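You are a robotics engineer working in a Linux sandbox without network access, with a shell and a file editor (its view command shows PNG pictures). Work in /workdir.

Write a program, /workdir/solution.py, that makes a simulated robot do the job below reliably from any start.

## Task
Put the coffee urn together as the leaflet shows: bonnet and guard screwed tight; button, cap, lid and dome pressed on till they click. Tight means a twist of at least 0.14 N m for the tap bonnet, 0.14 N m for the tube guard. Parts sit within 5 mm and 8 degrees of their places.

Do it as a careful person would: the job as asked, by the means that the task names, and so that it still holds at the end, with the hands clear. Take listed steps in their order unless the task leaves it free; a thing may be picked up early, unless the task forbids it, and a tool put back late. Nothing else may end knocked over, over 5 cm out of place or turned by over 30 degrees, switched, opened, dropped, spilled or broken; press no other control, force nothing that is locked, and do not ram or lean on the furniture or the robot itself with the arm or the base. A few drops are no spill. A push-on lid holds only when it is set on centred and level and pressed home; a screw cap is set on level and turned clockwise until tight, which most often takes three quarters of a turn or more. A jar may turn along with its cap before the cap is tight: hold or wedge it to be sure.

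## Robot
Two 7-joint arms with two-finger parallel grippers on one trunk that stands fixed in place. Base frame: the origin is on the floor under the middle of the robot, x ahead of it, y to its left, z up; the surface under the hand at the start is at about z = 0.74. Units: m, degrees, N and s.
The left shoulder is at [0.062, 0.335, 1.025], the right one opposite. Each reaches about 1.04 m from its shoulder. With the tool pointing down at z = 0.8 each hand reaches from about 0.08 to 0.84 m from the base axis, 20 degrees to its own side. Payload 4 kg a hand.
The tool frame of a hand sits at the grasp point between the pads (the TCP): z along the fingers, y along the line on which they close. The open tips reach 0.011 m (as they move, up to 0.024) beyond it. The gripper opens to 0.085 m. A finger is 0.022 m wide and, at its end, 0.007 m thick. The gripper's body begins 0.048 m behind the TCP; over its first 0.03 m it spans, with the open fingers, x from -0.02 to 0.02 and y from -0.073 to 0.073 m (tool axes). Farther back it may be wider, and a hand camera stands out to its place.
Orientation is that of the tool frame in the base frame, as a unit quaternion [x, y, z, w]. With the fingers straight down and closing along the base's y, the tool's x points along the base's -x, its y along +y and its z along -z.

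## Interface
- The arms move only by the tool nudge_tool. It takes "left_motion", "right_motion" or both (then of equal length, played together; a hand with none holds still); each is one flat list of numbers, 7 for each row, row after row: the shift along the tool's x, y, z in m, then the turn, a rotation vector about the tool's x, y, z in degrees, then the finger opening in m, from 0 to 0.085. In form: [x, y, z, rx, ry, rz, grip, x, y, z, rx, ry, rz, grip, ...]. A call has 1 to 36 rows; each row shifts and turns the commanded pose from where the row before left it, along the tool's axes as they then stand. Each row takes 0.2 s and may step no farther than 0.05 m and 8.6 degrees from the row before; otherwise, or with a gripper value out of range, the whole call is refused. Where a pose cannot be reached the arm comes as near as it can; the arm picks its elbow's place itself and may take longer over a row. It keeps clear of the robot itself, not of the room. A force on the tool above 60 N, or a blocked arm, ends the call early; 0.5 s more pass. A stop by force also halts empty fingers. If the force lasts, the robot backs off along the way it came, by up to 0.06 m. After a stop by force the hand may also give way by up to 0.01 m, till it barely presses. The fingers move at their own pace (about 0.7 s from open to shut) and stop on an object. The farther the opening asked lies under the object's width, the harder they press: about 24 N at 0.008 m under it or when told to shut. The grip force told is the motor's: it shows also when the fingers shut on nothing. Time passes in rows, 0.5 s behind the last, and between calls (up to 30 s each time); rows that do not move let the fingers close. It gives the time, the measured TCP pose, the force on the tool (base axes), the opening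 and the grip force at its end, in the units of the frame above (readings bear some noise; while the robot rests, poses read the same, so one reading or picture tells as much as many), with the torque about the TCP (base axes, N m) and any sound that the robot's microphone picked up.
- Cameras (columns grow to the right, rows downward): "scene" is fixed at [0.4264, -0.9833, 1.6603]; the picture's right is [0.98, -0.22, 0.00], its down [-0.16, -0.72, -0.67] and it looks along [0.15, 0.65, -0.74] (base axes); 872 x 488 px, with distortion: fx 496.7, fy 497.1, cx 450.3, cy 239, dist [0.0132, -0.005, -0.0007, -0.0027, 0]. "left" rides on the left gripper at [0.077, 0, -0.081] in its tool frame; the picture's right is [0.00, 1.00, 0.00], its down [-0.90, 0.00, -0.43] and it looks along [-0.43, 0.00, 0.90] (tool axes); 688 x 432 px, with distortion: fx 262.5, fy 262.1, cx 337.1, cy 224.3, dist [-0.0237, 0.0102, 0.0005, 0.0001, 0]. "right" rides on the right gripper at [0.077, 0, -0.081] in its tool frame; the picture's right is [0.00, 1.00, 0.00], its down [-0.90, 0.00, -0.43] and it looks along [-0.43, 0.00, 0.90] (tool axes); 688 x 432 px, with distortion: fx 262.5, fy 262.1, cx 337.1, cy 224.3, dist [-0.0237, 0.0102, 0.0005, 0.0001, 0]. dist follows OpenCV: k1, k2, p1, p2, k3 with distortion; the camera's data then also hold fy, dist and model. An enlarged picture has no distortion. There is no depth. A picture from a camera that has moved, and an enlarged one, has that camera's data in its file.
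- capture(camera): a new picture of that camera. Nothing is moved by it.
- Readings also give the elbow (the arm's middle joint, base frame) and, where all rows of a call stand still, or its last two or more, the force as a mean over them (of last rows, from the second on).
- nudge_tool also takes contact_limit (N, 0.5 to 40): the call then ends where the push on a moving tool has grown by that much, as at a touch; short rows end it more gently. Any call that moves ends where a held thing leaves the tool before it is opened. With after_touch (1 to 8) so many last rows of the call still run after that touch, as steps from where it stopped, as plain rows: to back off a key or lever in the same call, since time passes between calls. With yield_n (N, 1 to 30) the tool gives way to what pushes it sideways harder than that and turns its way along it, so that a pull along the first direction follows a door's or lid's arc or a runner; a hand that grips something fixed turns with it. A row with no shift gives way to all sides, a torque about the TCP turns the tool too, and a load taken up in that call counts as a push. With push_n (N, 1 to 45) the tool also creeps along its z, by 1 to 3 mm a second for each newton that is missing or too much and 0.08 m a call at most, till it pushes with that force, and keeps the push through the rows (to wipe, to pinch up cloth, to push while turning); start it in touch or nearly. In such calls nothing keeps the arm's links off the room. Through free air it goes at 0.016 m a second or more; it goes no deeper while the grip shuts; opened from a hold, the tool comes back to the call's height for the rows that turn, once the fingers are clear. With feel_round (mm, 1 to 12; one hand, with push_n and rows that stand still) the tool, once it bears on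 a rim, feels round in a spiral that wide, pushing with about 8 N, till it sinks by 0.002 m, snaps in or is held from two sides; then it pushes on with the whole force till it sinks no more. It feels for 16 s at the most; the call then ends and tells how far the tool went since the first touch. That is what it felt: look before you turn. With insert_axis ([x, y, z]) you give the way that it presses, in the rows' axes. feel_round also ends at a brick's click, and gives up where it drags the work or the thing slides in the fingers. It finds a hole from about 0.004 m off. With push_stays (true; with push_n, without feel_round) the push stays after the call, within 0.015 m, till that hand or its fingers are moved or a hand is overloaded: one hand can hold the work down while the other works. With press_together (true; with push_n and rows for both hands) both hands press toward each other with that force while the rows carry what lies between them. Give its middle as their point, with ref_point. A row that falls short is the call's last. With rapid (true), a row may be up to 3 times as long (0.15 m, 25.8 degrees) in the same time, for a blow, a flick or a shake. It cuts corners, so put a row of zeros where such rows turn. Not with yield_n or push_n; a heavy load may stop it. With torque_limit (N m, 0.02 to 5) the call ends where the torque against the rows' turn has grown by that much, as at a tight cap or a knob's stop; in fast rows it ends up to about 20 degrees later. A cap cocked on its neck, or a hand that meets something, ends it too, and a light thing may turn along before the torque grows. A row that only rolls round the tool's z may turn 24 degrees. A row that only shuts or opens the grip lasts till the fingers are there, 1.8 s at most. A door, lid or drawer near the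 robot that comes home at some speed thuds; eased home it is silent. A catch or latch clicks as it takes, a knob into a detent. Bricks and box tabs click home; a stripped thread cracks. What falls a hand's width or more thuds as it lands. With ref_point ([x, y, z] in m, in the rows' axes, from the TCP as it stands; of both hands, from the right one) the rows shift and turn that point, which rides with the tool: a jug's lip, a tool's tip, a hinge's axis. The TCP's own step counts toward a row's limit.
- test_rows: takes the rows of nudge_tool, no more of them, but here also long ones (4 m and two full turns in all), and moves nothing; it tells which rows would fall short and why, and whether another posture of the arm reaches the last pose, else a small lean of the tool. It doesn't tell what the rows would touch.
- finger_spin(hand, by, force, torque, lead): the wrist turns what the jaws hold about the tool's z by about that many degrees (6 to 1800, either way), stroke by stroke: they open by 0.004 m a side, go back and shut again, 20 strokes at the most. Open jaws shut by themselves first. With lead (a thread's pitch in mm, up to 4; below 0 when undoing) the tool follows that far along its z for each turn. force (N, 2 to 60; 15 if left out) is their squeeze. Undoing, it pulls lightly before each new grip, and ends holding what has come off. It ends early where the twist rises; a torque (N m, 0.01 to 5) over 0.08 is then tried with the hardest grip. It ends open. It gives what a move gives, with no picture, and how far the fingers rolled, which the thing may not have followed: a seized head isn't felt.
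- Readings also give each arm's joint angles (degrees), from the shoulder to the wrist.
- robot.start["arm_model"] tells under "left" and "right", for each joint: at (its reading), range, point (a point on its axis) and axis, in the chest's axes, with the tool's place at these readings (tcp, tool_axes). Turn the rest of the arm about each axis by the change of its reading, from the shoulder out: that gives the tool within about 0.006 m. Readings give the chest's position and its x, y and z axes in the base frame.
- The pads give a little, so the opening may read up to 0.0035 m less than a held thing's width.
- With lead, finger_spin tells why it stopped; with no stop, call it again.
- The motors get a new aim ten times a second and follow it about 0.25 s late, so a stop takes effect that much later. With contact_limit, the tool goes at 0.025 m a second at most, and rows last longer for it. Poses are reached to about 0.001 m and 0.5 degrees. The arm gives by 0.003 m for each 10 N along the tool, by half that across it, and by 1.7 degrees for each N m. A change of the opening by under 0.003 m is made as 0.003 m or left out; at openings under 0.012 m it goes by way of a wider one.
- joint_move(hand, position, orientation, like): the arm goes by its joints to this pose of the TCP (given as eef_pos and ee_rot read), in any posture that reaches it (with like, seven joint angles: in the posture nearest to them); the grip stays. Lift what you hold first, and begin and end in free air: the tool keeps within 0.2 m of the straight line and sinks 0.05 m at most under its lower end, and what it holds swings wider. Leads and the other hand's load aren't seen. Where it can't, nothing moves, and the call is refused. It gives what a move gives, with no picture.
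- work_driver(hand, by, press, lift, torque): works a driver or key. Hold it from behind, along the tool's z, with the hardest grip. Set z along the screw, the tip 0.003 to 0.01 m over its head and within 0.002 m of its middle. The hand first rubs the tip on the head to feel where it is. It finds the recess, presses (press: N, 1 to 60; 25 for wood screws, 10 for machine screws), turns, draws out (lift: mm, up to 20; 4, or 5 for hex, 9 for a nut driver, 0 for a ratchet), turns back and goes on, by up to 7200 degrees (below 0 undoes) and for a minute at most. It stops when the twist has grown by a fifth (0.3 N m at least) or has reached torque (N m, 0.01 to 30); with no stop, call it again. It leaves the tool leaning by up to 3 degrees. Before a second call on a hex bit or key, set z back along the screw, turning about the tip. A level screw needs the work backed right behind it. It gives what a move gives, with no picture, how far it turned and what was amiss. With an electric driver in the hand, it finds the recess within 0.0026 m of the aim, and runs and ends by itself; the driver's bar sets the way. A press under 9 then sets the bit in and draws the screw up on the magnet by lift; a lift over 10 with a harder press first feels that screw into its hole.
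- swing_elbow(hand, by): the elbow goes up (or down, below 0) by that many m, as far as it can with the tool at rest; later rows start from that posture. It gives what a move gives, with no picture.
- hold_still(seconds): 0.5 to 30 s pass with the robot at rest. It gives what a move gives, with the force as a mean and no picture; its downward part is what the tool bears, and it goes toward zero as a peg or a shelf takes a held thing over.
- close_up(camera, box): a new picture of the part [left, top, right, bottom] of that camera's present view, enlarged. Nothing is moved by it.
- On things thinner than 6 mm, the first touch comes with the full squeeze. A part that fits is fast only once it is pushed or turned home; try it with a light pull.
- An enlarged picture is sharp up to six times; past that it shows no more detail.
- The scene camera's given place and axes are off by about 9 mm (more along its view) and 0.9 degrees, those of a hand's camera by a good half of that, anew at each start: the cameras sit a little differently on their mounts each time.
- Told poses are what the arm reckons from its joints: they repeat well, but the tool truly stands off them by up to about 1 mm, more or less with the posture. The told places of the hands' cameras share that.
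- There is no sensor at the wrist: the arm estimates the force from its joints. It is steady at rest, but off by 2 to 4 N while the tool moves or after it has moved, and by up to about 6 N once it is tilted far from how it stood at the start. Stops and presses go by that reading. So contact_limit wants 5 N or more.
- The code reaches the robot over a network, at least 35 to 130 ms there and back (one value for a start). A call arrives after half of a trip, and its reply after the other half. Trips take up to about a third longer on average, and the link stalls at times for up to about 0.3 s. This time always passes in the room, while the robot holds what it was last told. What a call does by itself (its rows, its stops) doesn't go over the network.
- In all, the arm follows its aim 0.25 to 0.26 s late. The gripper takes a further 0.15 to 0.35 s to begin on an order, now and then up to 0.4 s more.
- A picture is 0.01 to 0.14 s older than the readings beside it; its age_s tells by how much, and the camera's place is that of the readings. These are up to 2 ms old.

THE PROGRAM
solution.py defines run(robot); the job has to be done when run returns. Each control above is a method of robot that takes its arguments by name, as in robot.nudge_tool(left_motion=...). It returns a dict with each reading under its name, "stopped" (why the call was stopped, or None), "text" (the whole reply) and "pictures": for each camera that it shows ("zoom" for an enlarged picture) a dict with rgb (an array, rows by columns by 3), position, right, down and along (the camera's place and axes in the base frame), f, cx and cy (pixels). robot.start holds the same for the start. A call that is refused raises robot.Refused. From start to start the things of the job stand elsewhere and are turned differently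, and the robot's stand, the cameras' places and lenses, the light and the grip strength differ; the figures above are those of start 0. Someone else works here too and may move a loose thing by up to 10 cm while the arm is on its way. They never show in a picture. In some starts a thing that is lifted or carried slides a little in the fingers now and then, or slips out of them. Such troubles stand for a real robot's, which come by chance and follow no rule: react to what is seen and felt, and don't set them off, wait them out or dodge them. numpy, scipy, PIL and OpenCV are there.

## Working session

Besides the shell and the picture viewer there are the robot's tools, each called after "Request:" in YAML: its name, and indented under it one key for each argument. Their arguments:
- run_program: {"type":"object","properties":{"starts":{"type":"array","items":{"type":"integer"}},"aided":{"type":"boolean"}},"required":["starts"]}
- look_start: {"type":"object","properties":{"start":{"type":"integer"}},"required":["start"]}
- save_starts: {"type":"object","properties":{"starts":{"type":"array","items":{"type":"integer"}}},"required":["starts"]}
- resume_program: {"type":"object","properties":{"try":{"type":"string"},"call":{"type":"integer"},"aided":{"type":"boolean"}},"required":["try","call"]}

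Start 0 reads:
clock: 0.0
left_eef_pos: [0.454, 0.0759, 1.0572]
left_ee_rot: [0.0, 1.0, 0.001, 0.0]
left_wrist_force: [0.0, 0.0, 0.0]
left_torque: [0.0, 0.0, 0.0]
left_gripper_width: 0.0853
left_finger_force: 0.0
left_joint angles: [22.0, 23.2, -16.6, 76.2, 6.6, 81.5, 141.7]
left_elbow: [0.2142, 0.274, 1.412]
right_eef_pos: [0.5217, -0.3959, 1.0576]
right_ee_rot: [0.001, 1.0, 0.0, 0.0]
right_wrist_force: [0.0, 0.0, 0.0]
right_torque: [0.0, 0.0, 0.0]
right_gripper_width: 0.0853
right_finger_force: 0.1
right_joint angles: [27.5, 28.8, 59.7, 78.6, -24.7, 86.1, -149.5]
right_elbow: [0.2479, -0.2421, 1.391]
chest position: [0.0002, 0.0002, 1.0248]
chest axes: [[1.0, -0.0002, 0.0], [0.0002, 1.0, 0.0], [0.0, 0.0, 1.0]]
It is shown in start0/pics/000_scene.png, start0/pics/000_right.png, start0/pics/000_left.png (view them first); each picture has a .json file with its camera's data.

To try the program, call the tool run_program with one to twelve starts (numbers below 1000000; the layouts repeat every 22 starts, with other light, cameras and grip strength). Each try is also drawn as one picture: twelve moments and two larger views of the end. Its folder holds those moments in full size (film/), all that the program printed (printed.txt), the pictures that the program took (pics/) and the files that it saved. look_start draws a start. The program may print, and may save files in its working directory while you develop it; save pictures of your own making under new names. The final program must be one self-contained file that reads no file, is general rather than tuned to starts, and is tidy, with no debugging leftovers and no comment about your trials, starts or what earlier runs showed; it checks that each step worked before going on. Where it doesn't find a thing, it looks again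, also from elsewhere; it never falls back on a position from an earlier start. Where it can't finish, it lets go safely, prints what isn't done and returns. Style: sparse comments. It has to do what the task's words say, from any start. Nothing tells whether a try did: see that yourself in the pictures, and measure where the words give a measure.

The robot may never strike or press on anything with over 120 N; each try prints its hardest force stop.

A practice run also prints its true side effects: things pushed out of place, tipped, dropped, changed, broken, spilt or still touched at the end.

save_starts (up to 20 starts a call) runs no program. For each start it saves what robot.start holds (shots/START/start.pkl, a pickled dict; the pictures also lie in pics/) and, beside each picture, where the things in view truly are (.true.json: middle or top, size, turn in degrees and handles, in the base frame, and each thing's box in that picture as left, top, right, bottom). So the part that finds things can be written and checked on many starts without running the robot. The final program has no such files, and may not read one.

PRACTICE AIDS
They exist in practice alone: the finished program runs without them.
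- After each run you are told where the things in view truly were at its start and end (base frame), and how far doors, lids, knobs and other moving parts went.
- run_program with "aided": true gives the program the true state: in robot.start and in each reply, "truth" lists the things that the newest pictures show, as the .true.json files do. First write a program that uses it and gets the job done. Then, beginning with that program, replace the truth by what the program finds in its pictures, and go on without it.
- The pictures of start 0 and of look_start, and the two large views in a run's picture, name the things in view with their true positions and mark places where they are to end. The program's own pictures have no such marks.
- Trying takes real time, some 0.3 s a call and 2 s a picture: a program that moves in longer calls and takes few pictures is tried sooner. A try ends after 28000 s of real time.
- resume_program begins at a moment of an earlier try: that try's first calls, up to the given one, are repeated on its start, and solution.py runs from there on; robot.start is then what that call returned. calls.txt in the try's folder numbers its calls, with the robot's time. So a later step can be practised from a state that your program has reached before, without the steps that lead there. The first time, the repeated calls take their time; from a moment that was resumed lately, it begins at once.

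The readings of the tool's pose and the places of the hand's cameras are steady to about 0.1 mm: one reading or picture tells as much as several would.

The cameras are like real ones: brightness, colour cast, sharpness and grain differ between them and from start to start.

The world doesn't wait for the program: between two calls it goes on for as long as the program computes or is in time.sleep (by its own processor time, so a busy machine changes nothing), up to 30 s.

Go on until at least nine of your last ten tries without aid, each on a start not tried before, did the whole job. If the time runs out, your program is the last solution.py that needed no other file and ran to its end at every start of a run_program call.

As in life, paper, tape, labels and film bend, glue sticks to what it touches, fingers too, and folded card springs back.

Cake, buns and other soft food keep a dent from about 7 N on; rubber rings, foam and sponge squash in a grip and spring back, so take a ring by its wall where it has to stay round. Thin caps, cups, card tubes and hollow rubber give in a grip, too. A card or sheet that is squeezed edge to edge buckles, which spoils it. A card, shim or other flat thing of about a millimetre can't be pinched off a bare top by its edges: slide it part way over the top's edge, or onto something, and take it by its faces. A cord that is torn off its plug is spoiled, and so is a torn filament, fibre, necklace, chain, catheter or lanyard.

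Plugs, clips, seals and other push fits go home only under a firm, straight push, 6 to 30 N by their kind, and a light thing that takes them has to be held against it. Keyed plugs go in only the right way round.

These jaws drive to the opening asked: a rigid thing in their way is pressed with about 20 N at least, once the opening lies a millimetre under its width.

```bash
cd /workdir; ls -laR . | head -50; cat start0/pics/*.json; nproc; free -g; python3 --version; pip list 2>/dev/null
```

```text
.:
total 16
drwxr-xr-x  4 agent agent 4096 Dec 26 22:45 .
drwxr-xr-x 22 root  root  4096 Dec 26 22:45 ..
drwxr-xr-x  2 agent agent 4096 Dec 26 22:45 pics
drwxr-xr-x  3 agent agent 4096 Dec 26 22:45 start0

./pics:
total 8
drwxr-xr-x 2 agent agent 4096 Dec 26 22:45 .
drwxr-xr-x 4 agent agent 4096 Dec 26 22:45 ..

./start0:
total 12
drwxr-xr-x 3 agent agent 4096 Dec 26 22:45 .
drwxr-xr-x 4 agent agent 4096 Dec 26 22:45 ..
drwxr-xr-x 2 agent agent 4096 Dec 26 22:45 pics

./start0/pics:
total 1296
drwxr-xr-x 2 agent agent   4096 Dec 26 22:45 .
drwxr-xr-x 3 agent agent   4096 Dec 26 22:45 ..
-rw-r--r-- 1 agent agent    272 Jan  1  1970 000_left.json
-rw-r--r-- 1 agent agent 354572 Jan  1  1970 000_left.png
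-rw-r--r-- 1 agent agent    276 Jan  1  1970 000_right.json
-rw-r--r-- 1 agent agent 351701 Jan  1  1970 000_right.png
-rw-r--r-- 1 agent agent    278 Jan  1  1970 000_scene.json
-rw-r--r-- 1 agent agent 596421 Jan  1  1970 000_scene.png
{"position": [0.3765, 0.0757, 1.138], "right": [-0.0013, 1.0, 0.0007], "down": [0.9026, 0.0009, 0.4303], "along": [0.4303, 0.0012, -0.9026], "f": 262.5, "cx": 337.1, "cy": 224.3, "fy": 262.1, "dist": [-0.0237, 0.0102, 0.0005, 0.0001, 0], "model": "radial", "age_s": 0.034}{"position": [0.4442, -0.3957, 1.1392], "right": [-0.0003, 1.0, -0.0011], "down": [0.9025, 0.0007, 0.4306], "along": [0.4306, -0.0009, -0.9025], "f": 262.5, "cx": 337.1, "cy": 224.3, "fy": 262.1, "dist": [-0.0237, 0.0102, 0.0005, 0.0001, 0], "model": "radial", "age_s": 0.039}{"position": [0.4264, -0.9833, 1.6603], "right": [0.9751, -0.2219, 0.0], "down": [-0.1648, -0.7243, -0.6695], "along": [0.1485, 0.6529, -0.7428], "f": 496.7, "cx": 450.3, "cy": 239.0, "fy": 497.1, "dist": [0.0132, -0.005, -0.0007, -0.0027, 0], "model": "radial", "age_s": 0.062}2
               total        used        free      shared  buff/cache   available
Mem:               3           0           3           0           0           3
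Swap:              0           0           0
Python 3.13.15
```

View /workdir/start0/pics/000_scene.png

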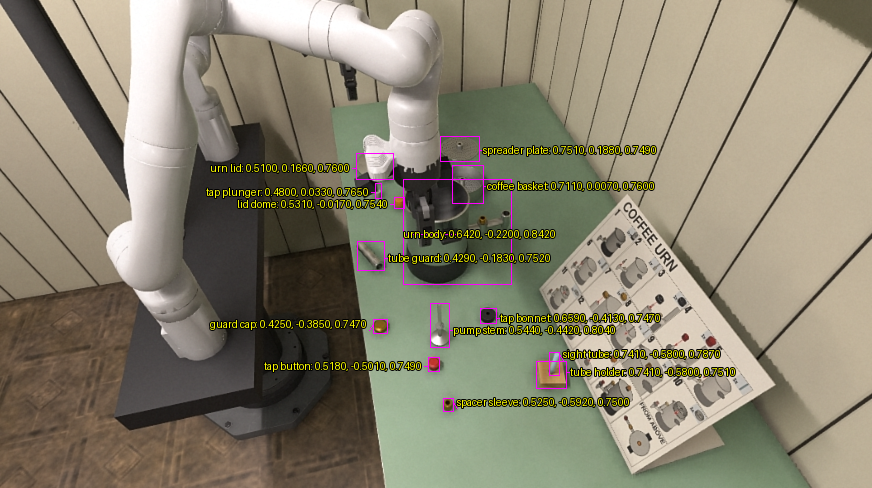

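View /workdir/start0/pics/000_left.png

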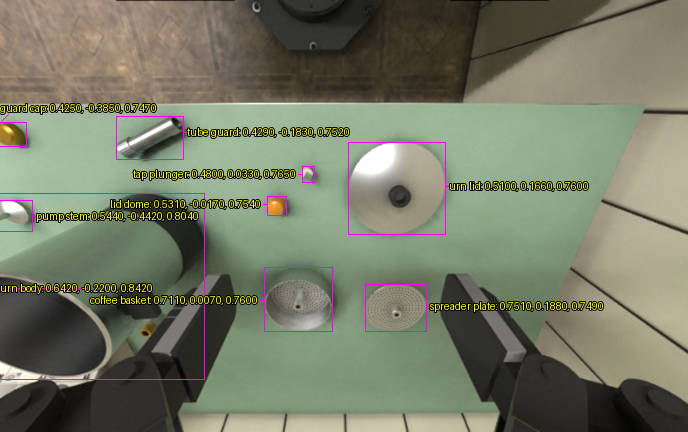

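View /workdir/start0/pics/000_right.png

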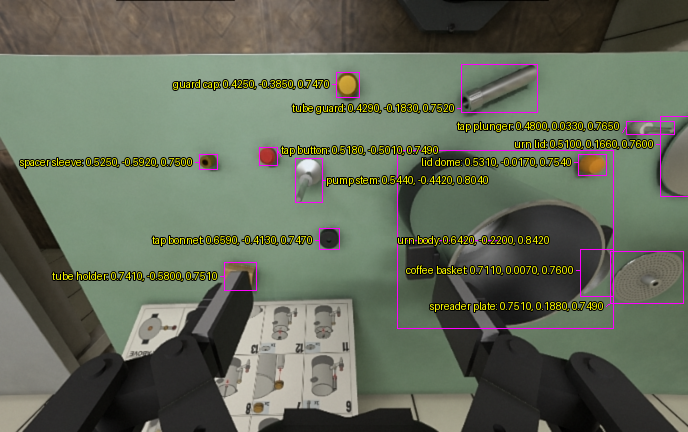

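Request:
save_starts:
  starts: [0,1,2,3,4,5,6,7,8,9,10,11,12,13,14,15,16,17,18,19]

```text
shots/0: start.pkl, pics/000_scene.true.json, pics/000_right.true.json, pics/000_left.true.json
shots/1: start.pkl, pics/000_scene.true.json, pics/000_right.true.json, pics/000_left.true.json
shots/2: start.pkl, pics/000_scene.true.json, pics/000_right.true.json, pics/000_left.true.json
shots/3: start.pkl, pics/000_scene.true.json, pics/000_right.true.json, pics/000_left.true.json
shots/4: start.pkl, pics/000_scene.true.json, pics/000_right.true.json, pics/000_left.true.json
shots/5: start.pkl, pics/000_scene.true.json, pics/000_right.true.json, pics/000_left.true.json
shots/6: start.pkl, pics/000_scene.true.json, pics/000_right.true.json, pics/000_left.true.json
shots/7: start.pkl, pics/000_scene.true.json, pics/000_right.true.json, pics/000_left.true.json
shots/8: start.pkl, pics/000_scene.true.json, pics/000_right.true.json, pics/000_left.true.json
shots/9: start.pkl, pics/000_scene.true.json, pics/000_right.true.json, pics/000_left.true.json
shots/10: start.pkl, pics/000_scene.true.json, pics/000_right.true.json, pics/000_left.true.json
shots/11: start.pkl, pics/000_scene.true.json, pics/000_right.true.json, pics/000_left.true.json
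shots/12: start.pkl, pics/000_scene.true.json, pics/000_right.true.json, pics/000_left.true.json
shots/13: start.pkl, pics/000_scene.true.json, pics/000_right.true.json, pics/000_left.true.json
shots/14: start.pkl, pics/000_scene.true.json, pics/000_right.true.json, pics/000_left.true.json
shots/15: start.pkl, pics/000_scene.true.json, pics/000_right.true.json, pics/000_left.true.json
shots/16: start.pkl, pics/000_scene.true.json, pics/000_right.true.json, pics/000_left.true.json
shots/17: start.pkl, pics/000_scene.true.json, pics/000_right.true.json, pics/000_left.true.json
shots/18: start.pkl, pics/000_scene.true.json, pics/000_right.true.json, pics/000_left.true.json
shots/19: start.pkl, pics/000_scene.true.json, pics/000_right.true.json, pics/000_left.true.json
```

```bash
cd /workdir; cat > solution.py <<'E'
import numpy as np
from PIL import Image
def run(robot):
    print(robot.start.keys())
    print(robot.start['text'])
    print(robot.start['arm_model'])
    print(robot.start.get('truth'))
    r=robot.close_up(camera='scene',box=[530,190,790,480])
    print(r.keys(), r['text'])
    print({k:(v if k!='rgb' else v.shape) for k,v in r['pictures']['zoom'].items()})
    for b in ([560,190,705,290],[530,260,675,360],[640,260,785,360],[560,330,705,430],[640,330,785,430],[580,390,725,488],[400,170,545,290]):
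        r=robot.close_up(camera='scene',box=b)
E
python3 -c "import numpy,scipy,cv2,PIL;print(numpy.__version__,scipy.__version__,cv2.__version__,PIL.__version__)"; which gcc g++ cc; python3 -c "import matplotlib"; python3 -c "import torch"; python3 -c "import sklearn"
```

```text
2.3.5 1.16.1 4.12.0 12.3.0which: no gcc in (/usr/local/sbin:/usr/local/bin:/usr/sbin:/usr/bin:/sbin:/bin)
which: no g++ in (/usr/local/sbin:/usr/local/bin:/usr/sbin:/usr/bin:/sbin:/bin)
which: no cc in (/usr/local/sbin:/usr/local/bin:/usr/sbin:/usr/bin:/sbin:/bin)
Traceback (most recent call last):
  File "<string>", line 1, in <module>
    import matplotlib
ModuleNotFoundError: No module named 'matplotlib'
Traceback (most recent call last):
  File "<string>", line 1, in <module>
    import torch
ModuleNotFoundError: No module named 'torch'
Traceback (most recent call last):
  File "<string>", line 1, in <module>
    import sklearn
ModuleNotFoundError: No module named 'sklearn'
```

Request:
run_program:
  starts: [0]
  aided: true

```text
start 0: the program ran to its end; ended at 1 s after 8 calls; force stops 0; side effects: none; picture: runs/002_start0/film.png
truly, at the start (base frame, m): urn body middle [0.642, -0.22, 0.842], turned 96.0 degrees; tap plunger middle [0.48, 0.033, 0.765], turned -32.0 degrees; sight tube middle [0.741, -0.58, 0.787], turned -103.0 degrees; pump stem middle [0.544, -0.442, 0.804], turned 113.0 degrees; spacer sleeve middle [0.525, -0.592, 0.75], turned 69.0 degrees; coffee basket middle [0.711, 0.007, 0.76], turned -75.0 degrees; spreader plate middle [0.751, 0.188, 0.749], turned 33.0 degrees; tap bonnet middle [0.659, -0.413, 0.747], turned -20.0 degrees; tap button middle [0.518, -0.501, 0.749], turned 1.0 degrees; tube guard middle [0.429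, -0.183, 0.752], turned 114.0 degrees; guard cap middle [0.425, -0.385, 0.747], turned 116.0 degrees; urn lid middle [0.51, 0.166, 0.76], turned 10.0 degrees; lid dome middle [0.531, -0.017, 0.754], turned 85.0 degrees; tube holder middle [0.741, -0.58, 0.751], turned -103.0 degrees
truly, at the end (base frame, m): urn body middle [0.642, -0.22, 0.842], turned 96.0 degrees; tap plunger middle [0.48, 0.033, 0.765], turned -32.0 degrees; sight tube middle [0.741, -0.58, 0.787], turned -103.0 degrees; pump stem middle [0.544, -0.442, 0.804], turned 113.0 degrees; spacer sleeve middle [0.525, -0.592, 0.75], turned 69.0 degrees; coffee basket middle [0.711, 0.007, 0.76], turned -75.0 degrees; spreader plate middle [0.751, 0.188, 0.749], turned 33.0 degrees; tap bonnet middle [0.659, -0.413, 0.747], turned -20.0 degrees; tap button middle [0.518, -0.501, 0.749], turned 1.0 degrees; tube guard middle [0.429, -0.183, 0.752], turned 114.0 degrees; guard cap middle [0.425, -0.385, 0.747], turned 116.0 degrees; urn lid middle [0.51, 0.166, 0.76], turned 10.0 degrees; lid dome middle [0.531, -0.017, 0.754], turned 85.0 degrees; tube holder middle [0.741, -0.58, 0.751], turned -103.0 degrees
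p': [0.5218, -0.3958, 0.0329], 'tool_axes': [[-1.0, 0.0009, -0.0008], [0.0009, 1.0, -0.0006], [0.0008, -0.0006, -1.0]]}}
[{'name': 'urn body', 'centre': [0.642, -0.22, 0.842], 'size': [0.204, 0.26, 0.205], 'yaw': 96.0, 'tilt': 0, 'foot_top_z': [0.74, 0.945]}, {'name': 'tap plunger', 'centre': [0.48, 0.033, 0.765], 'size': [0.016, 0.016, 0.05], 'yaw': -32.0, 'tilt': 0, 'foot_top_z': [0.74, 0.79]}, {'name': 'sight tube', 'centre': [0.741, -0.58, 0.787], 'size': [0.01, 0.01, 0.085], 'yaw': -103.0, 'tilt': 0, 'foot_top_z': [0.745, 0.83]}, {'name': 'pump stem', 'centre': [0.544, -0.442, 0.804], 'size': [0.04, 0.04, 0.128], 'yaw': 113.0, 'tilt': 0, 'foot_top_z': [0.74, 0.868]}, {'name': 'spacer sleeve', 'centre': [0.525, -0.592, 0.75], 'size': [0.018, 0.017, 0.02], 'yaw': 69.0, 'tilt': 0, 'foot_top_z': [0.74, 0.76]}, {'name': 'coffee basket', 'centre': [0.711, 0.007, 0.76], 'size': [0.117, 0.116, 0.04], 'yaw': -75.0, 'tilt': 0, 'foot_top_z': [0.74, 0.78]}, {'name': 'spreader plate', 'centre': [0.751, 0.188, 0.749], 'size': [0.119, 0.116, 0.019], 'yaw': 33.0, 'tilt': 0, 'foot_top_z': [0.74, 0.759]}, {'name': 'tap bonnet', 'centre': [0.659, -0.413, 0.747], 'size': [0.033, 0.033, 0.015], 'yaw': -20.0, 'tilt': 0, 'foot_top_z': [0.74, 0.755]}, {'name': 'tap button', 'centre': [0.518, -0.501, 0.749], 'size': [0.024, 0.024, 0.019], 'yaw': 1.0, 'tilt': 0, 'foot_top_z': [0.74, 0.759]}, {'name': 'tube guard', 'centre': [0.429, -0.183, 0.752], 'size': [0.026, 0.026, 0.088], 'yaw': 114.0, 'tilt': 92, 'foot_top_z': [0.738, 0.767]}, {'name': 'guard cap', 'centre': [0.425, -0.385, 0.747], 'size': [0.03, 0.03, 0.015], 'yaw': 116.0, 'tilt': 0, 'foot_top_z': [0.74, 0.755]}, {'name': 'urn lid', 'centre': [0.51, 0.166, 0.76], 'size': [0.146, 0.146, 0.04], 'yaw': 10.0, 'tilt': 0, 'foot_top_z': [0.74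, 0.78]}, {'name': 'lid dome', 'centre': [0.531, -0.017, 0.754], 'size': [0.028, 0.028, 0.028], 'yaw': 85.0, 'tilt': 0, 'foot_top_z': [0.74, 0.768]}, {'name': 'tube holder', 'centre': [0.741, -0.58, 0.751], 'size': [0.05, 0.05, 0.022], 'yaw': -103.0, 'tilt': 0, 'foot_top_z': [0.74, 0.762]}]
dict_keys(['stopped', 'text', '1.68 times; it has an f, cx and cy of its own', 'truth', 'pictures']) 1.68 times; it has an f, cx and cy of its own
{'position': array([ 0.4264, -0.9833,  1.6603]), 'right': array([ 0.9751, -0.2219,  0.    ]), 'down': array([-0.1648, -0.7243, -0.6695]), 'along': array([ 0.1485,  0.6529, -0.7428]), 'f': 835.9, 'cx': 114.8, 'cy': 82.3, 'age_s': 0.085, 'rgb': (487, 872, 3)}
```

```bash
cd /workdir; ls -R runs | head -60; head -c 6000 runs/002_start0/printed.txt; cat shots/0/pics/000_left.true.json
```

```text
runs:
002_start0

runs/002_start0:
calls.txt
film
film.png
pics
printed.txt
solution.py

runs/002_start0/film:
00_0s.png
01_0s.png
02_0s.png
03_0s.png
04_0s.png
05_0s.png
06_1s.png
07_1s.png
08_1s.png
09_1s.png
10_1s.png
11_1s.png

runs/002_start0/pics:
000_left.json
000_left.png
000_right.json
000_right.png
000_scene.json
000_scene.png
001_zoom.json
001_zoom.png
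002_zoom.json
002_zoom.png
003_zoom.json
003_zoom.png
004_zoom.json
004_zoom.png
005_zoom.json
005_zoom.png
006_zoom.json
006_zoom.png
007_zoom.json
007_zoom.png
008_zoom.json
008_zoom.png
dict_keys(['stopped', 'text', 'clock', 'left_eef_pos', 'left_ee_rot', 'left_wrist_force', 'left_torque', 'left_gripper_width', 'left_finger_force', 'left_joint angles', 'left_elbow', 'right_eef_pos', 'right_ee_rot', 'right_wrist_force', 'right_torque', 'right_gripper_width', 'right_finger_force', 'right_joint angles', 'right_elbow', 'chest position', 'chest axes', 'truth', 'pictures', 'arm_model'])
clock: 0.0
left_eef_pos: [0.454, 0.0759, 1.0572]
left_ee_rot: [0.0, 1.0, 0.001, 0.0]
left_wrist_force: [0.0, 0.0, 0.0]
left_torque: [0.0, 0.0, 0.0]
left_gripper_width: 0.0853
left_finger_force: 0.0
left_joint angles: [22.0, 23.2, -16.6, 76.2, 6.6, 81.5, 141.7]
left_elbow: [0.2142, 0.274, 1.412]
right_eef_pos: [0.5217, -0.3959, 1.0576]
right_ee_rot: [0.001, 1.0, 0.0, 0.0]
right_wrist_force: [0.0, 0.0, 0.0]
right_torque: [0.0, 0.0, 0.0]
right_gripper_width: 0.0853
right_finger_force: 0.1
right_joint angles: [27.5, 28.8, 59.7, 78.6, -24.7, 86.1, -149.5]
right_elbow: [0.2479, -0.2421, 1.391]
chest position: [0.0002, 0.0002, 1.0248]
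chest axes: [[1.0, -0.0002, 0.0], [0.0002, 1.0, 0.0], [0.0, 0.0, 1.0]]
{'left': {'at': [22.04, 23.18, -16.61, 76.2, 6.62, 81.55, 141.66], 'range': [[-175.0, 175.0], [-126.0, 126.0], [-175.0, 175.0], [2.0, 145.0], [-175.0, 175.0], [-117.0, 117.0], [-175.0, 175.0]], 'point': [[0.06, 0.33, -0.1284], [0.062, 0.335, 0.0], [0.1412, 0.3098, 0.1934], [0.2141, 0.2737, 0.3875], [0.372, 0.1408, 0.3576], [0.4541, 0.0757, 0.342], [0.4541, 0.0757, 0.1745]], 'axis': [[0.0, 0.0, -1.0], [0.3753, 0.9269, 0.0], [0.3649, -0.1477, 0.9192], [0.6031, 0.7897, -0.1125], [0.7759, -0.6135, -0.1471], [0.6204, 0.7843, 0.0015], [0.0008, 0.0013, -1.0]], 'slides': [False, False, False, False, False, False, False], 'tcp': [0.4542, 0.0759, 0.0325], 'tool_axes': [[-1.0, 0.0002, -0.0008], [0.0002, 1.0, 0.0013], [0.0008, 0.0013, -1.0]]}, 'right': {'at': [27.46, 28.85, 59.65, 78.63, -24.65, 86.14, -149.53], 'range': [[-175.0, 175.0], [-126.0, 126.0], [-175.0, 175.0], [2.0, 145.0], [-175.0, 175.0], [-117.0, 117.0], [-175.0, 175.0]], 'point': [[0.06, -0.33, -0.1284], [0.0625, -0.3348, 0.0], [0.1555, -0.2936, 0.1843], [0.2483, -0.2417, 0.3659], [0.4303, -0.3423, 0.3494], [0.5214, -0.3958, 0.3424], [0.5217, -0.3958, 0.1749]], 'axis': [[0.0, 0.0, 1.0], [-0.4611, 0.8873, 0.0], [-0.4281, -0.2225, -0.8759], [0.4377, 0.7969, -0.4164], [-0.8596, 0.5067, 0.0663], [0.5078, 0.8615, -0.0002], [-0.0008, 0.0006, 1.0]], 'slides': [False, False, False, False, False, False, False], 'tcp': [0.5218, -0.3958, 0.0329], 'tool_axes': [[-1.0, 0.0009, -0.0008], [0.0009, 1.0, -0.0006], [0.0008, -0.0006, -1.0]]}}
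[{'name': 'urn body', 'centre': [0.642, -0.22, 0.842], 'size': [0.204, 0.26, 0.205], 'yaw': 96.0, 'tilt': 0, 'foot_top_z': [0.74, 0.945]}, {'name': 'tap plunger', 'centre': [0.48, 0.033, 0.765], 'size': [0.016, 0.016, 0.05], 'yaw': -32.0, 'tilt': 0, 'foot_top_z': [0.74, 0.79]}, {'name': 'sight tube', 'centre': [0.741, -0.58, 0.787], 'size': [0.01, 0.01, 0.085], 'yaw': -103.0, 'tilt': 0, 'foot_top_z': [0.745, 0.83]}, {'name': 'pump stem', 'centre': [0.544, -0.442, 0.804], 'size': [0.04, 0.04, 0.128], 'yaw': 113.0, 'tilt': 0, 'foot_top_z': [0.74, 0.868]}, {'name': 'spacer sleeve', 'centre': [0.525, -0.592, 0.75], 'size': [0.018, 0.017, 0.02], 'yaw': 69.0, 'tilt': 0, 'foot_top_z': [0.74, 0.76]}, {'name': 'coffee basket', 'centre': [0.711, 0.007, 0.76], 'size': [0.117, 0.116, 0.04], 'yaw': -75.0, 'tilt': 0, 'foot_top_z': [0.74, 0.78]}, {'name': 'spreader plate', 'centre': [0.751, 0.188, 0.749], 'size': [0.119, 0.116, 0.019], 'yaw': 33.0, 'tilt': 0, 'foot_top_z': [0.74, 0.759]}, {'name': 'tap bonnet', 'centre': [0.659, -0.413, 0.747], 'size': [0.033, 0.033, 0.015], 'yaw': -20.0, 'tilt': 0, 'foot_top_z': [0.74, 0.755]}, {'name': 'tap button', 'centre': [0.518, -0.501, 0.749], 'size': [0.024, 0.024, 0.019], 'yaw': 1.0, 'tilt': 0, 'foot_top_z': [0.74, 0.759]}, {'name': 'tube guard', 'centre': [0.429, -0.183, 0.752], 'size': [0.026, 0.026, 0.088], 'yaw': 114.0, 'tilt': 92, 'foot_top_z': [0.738, 0.767]}, {'name': 'guard cap', 'centre': [0.425, -0.385, 0.747], 'size': [0.03, 0.03, 0.015], 'yaw': 116.0, 'tilt': 0, 'foot_top_z': [0.74, 0.755]}, {'name': 'urn lid', 'centre': [0.51, 0.166, 0.76], 'size': [0.146, 0.146, 0.04], 'yaw': 10.0, 'tilt': 0, 'foot_top_z': [0.74, 0.78]}, {'name': 'lid dome', 'centre': [0.531, -0.017, 0.754], 'size': [0.028, 0.028, 0.028], 'yaw': 85.0, 'tilt': 0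, 'foot_top_z': [0.74, 0.768]}, {'name': 'tube holder', 'centre': [0.741, -0.58, 0.751], 'size': [0.05, 0.05, 0.022], 'yaw': -103.0, 'tilt': 0, 'foot_top_z': [0.74, 0.762]}]
dict_keys(['stopped', 'text', '1.68 times; it has an f, cx and cy of its own', 'truth', 'pictures']) 1.68 times; it has an f, cx and cy of its own
{'position': array([ 0.4264, -0.9833,  1.6603]), 'right': array([ 0.9751, -0.2219,  0.    ]), 'down': array([-0.1648, -0.7243, -0.6695]), 'along': array([ 0.1485,  0.6529, -0.7428]), 'f': 835.9, 'cx': 114.8, 'cy': 82.3, 'age_s': 0.085, 'rgb': (487, 872, 3)}
{"time_s": 0.0, "things": [{"name": "urn body", "centre": [0.642, -0.22, 0.842], "size": [0.204, 0.26, 0.205], "yaw": 96.0, "tilt": 0, "foot_top_z": [0.74, 0.945], "box": [-24, 193, 204, 379]}, {"name": "tap plunger", "centre": [0.48, 0.033, 0.765], "size": [0.016, 0.016, 0.05], "yaw": -32.0, "tilt": 0, "foot_top_z": [0.74, 0.79], "box": [302, 166, 314, 182]}, {"name": "sight tube", "centre": [0.741, -0.58, 0.787], "size": [0.01, 0.01, 0.085], "yaw": -103.0, "tilt": 0, "foot_top_z": [0.745, 0.83]}, {"name": "pump stem", "centre": [0.544, -0.442, 0.804], "size": [0.04, 0.04, 0.128], "yaw": 113.0, "tilt": 0, "foot_top_z": [0.74, 0.868], "box": [-22, 200, 32, 231]}, {"name": "spacer sleeve", "centre": [0.525, -0.592, 0.75], "size": [0.018, 0.017, 0.02], "yaw": 69.0, "tilt": 0, "foot_top_z": [0.74, 0.76]}, {"name": "coffee basket", "centre": [0.711, 0.007, 0.76], "size": [0.117, 0.116, 0.04], "yaw": -75.0, "tilt": 0, "foot_top_z": [0.74, 0.78], "box": [264, 267, 332, 331]}, {"name": "spreader plate", "centre": [0.751, 0.188, 0.749], "size": [0.119, 0.116, 0.019], "yaw": 33.0, "tilt": 0, "foot_top_z": [0.74, 0.759], "box": [365, 284, 426, 331]}, {"name": "tap bonnet", "centre": [0.659, -0.413, 0.747], "size":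 [0.033, 0.033, 0.015], "yaw": -20.0, "tilt": 0, "foot_top_z": [0.74, 0.755]}, {"name": "tap button", "centre": [0.518, -0.501, 0.749], "size": [0.024, 0.024, 0.019], "yaw": 1.0, "tilt": 0, "foot_top_z": [0.74, 0.759]}, {"name": "tube guard", "centre": [0.429, -0.183, 0.752], "size": [0.026, 0.026, 0.088], "yaw": 114.0, "tilt": 92, "foot_top_z": [0.738, 0.767], "box": [116, 116, 183, 159]}, {"name": "guard cap", "centre": [0.425, -0.385, 0.747], "size": [0.03, 0.03, 0.015], "yaw": 116.0, "tilt": 0, "foot_top_z": [0.74, 0.755], "box": [-9, 122, 26, 146]}, {"name": "urn lid", "centre": [0.51, 0.166, 0.76], "size": [0.146, 0.146, 0.04], "yaw": 10.0, "tilt": 0, "foot_top_z": [0.74, 0.78], "box": [348, 142, 445, 234]}, {"name": "lid dome", "centre": [0.531, -0.017, 0.754], "size": [0.028, 0.028, 0.028], "yaw": 85.0, "tilt": 0, "foot_top_z": [0.74, 0.768], "box": [267, 196, 286, 215]}, {"name": "tube holder", "centre": [0.741, -0.58, 0.751], "size": [0.05, 0.05, 0.022], "yaw": -103.0, "tilt": 0, "foot_top_z": [0.74, 0.762]}]}
```

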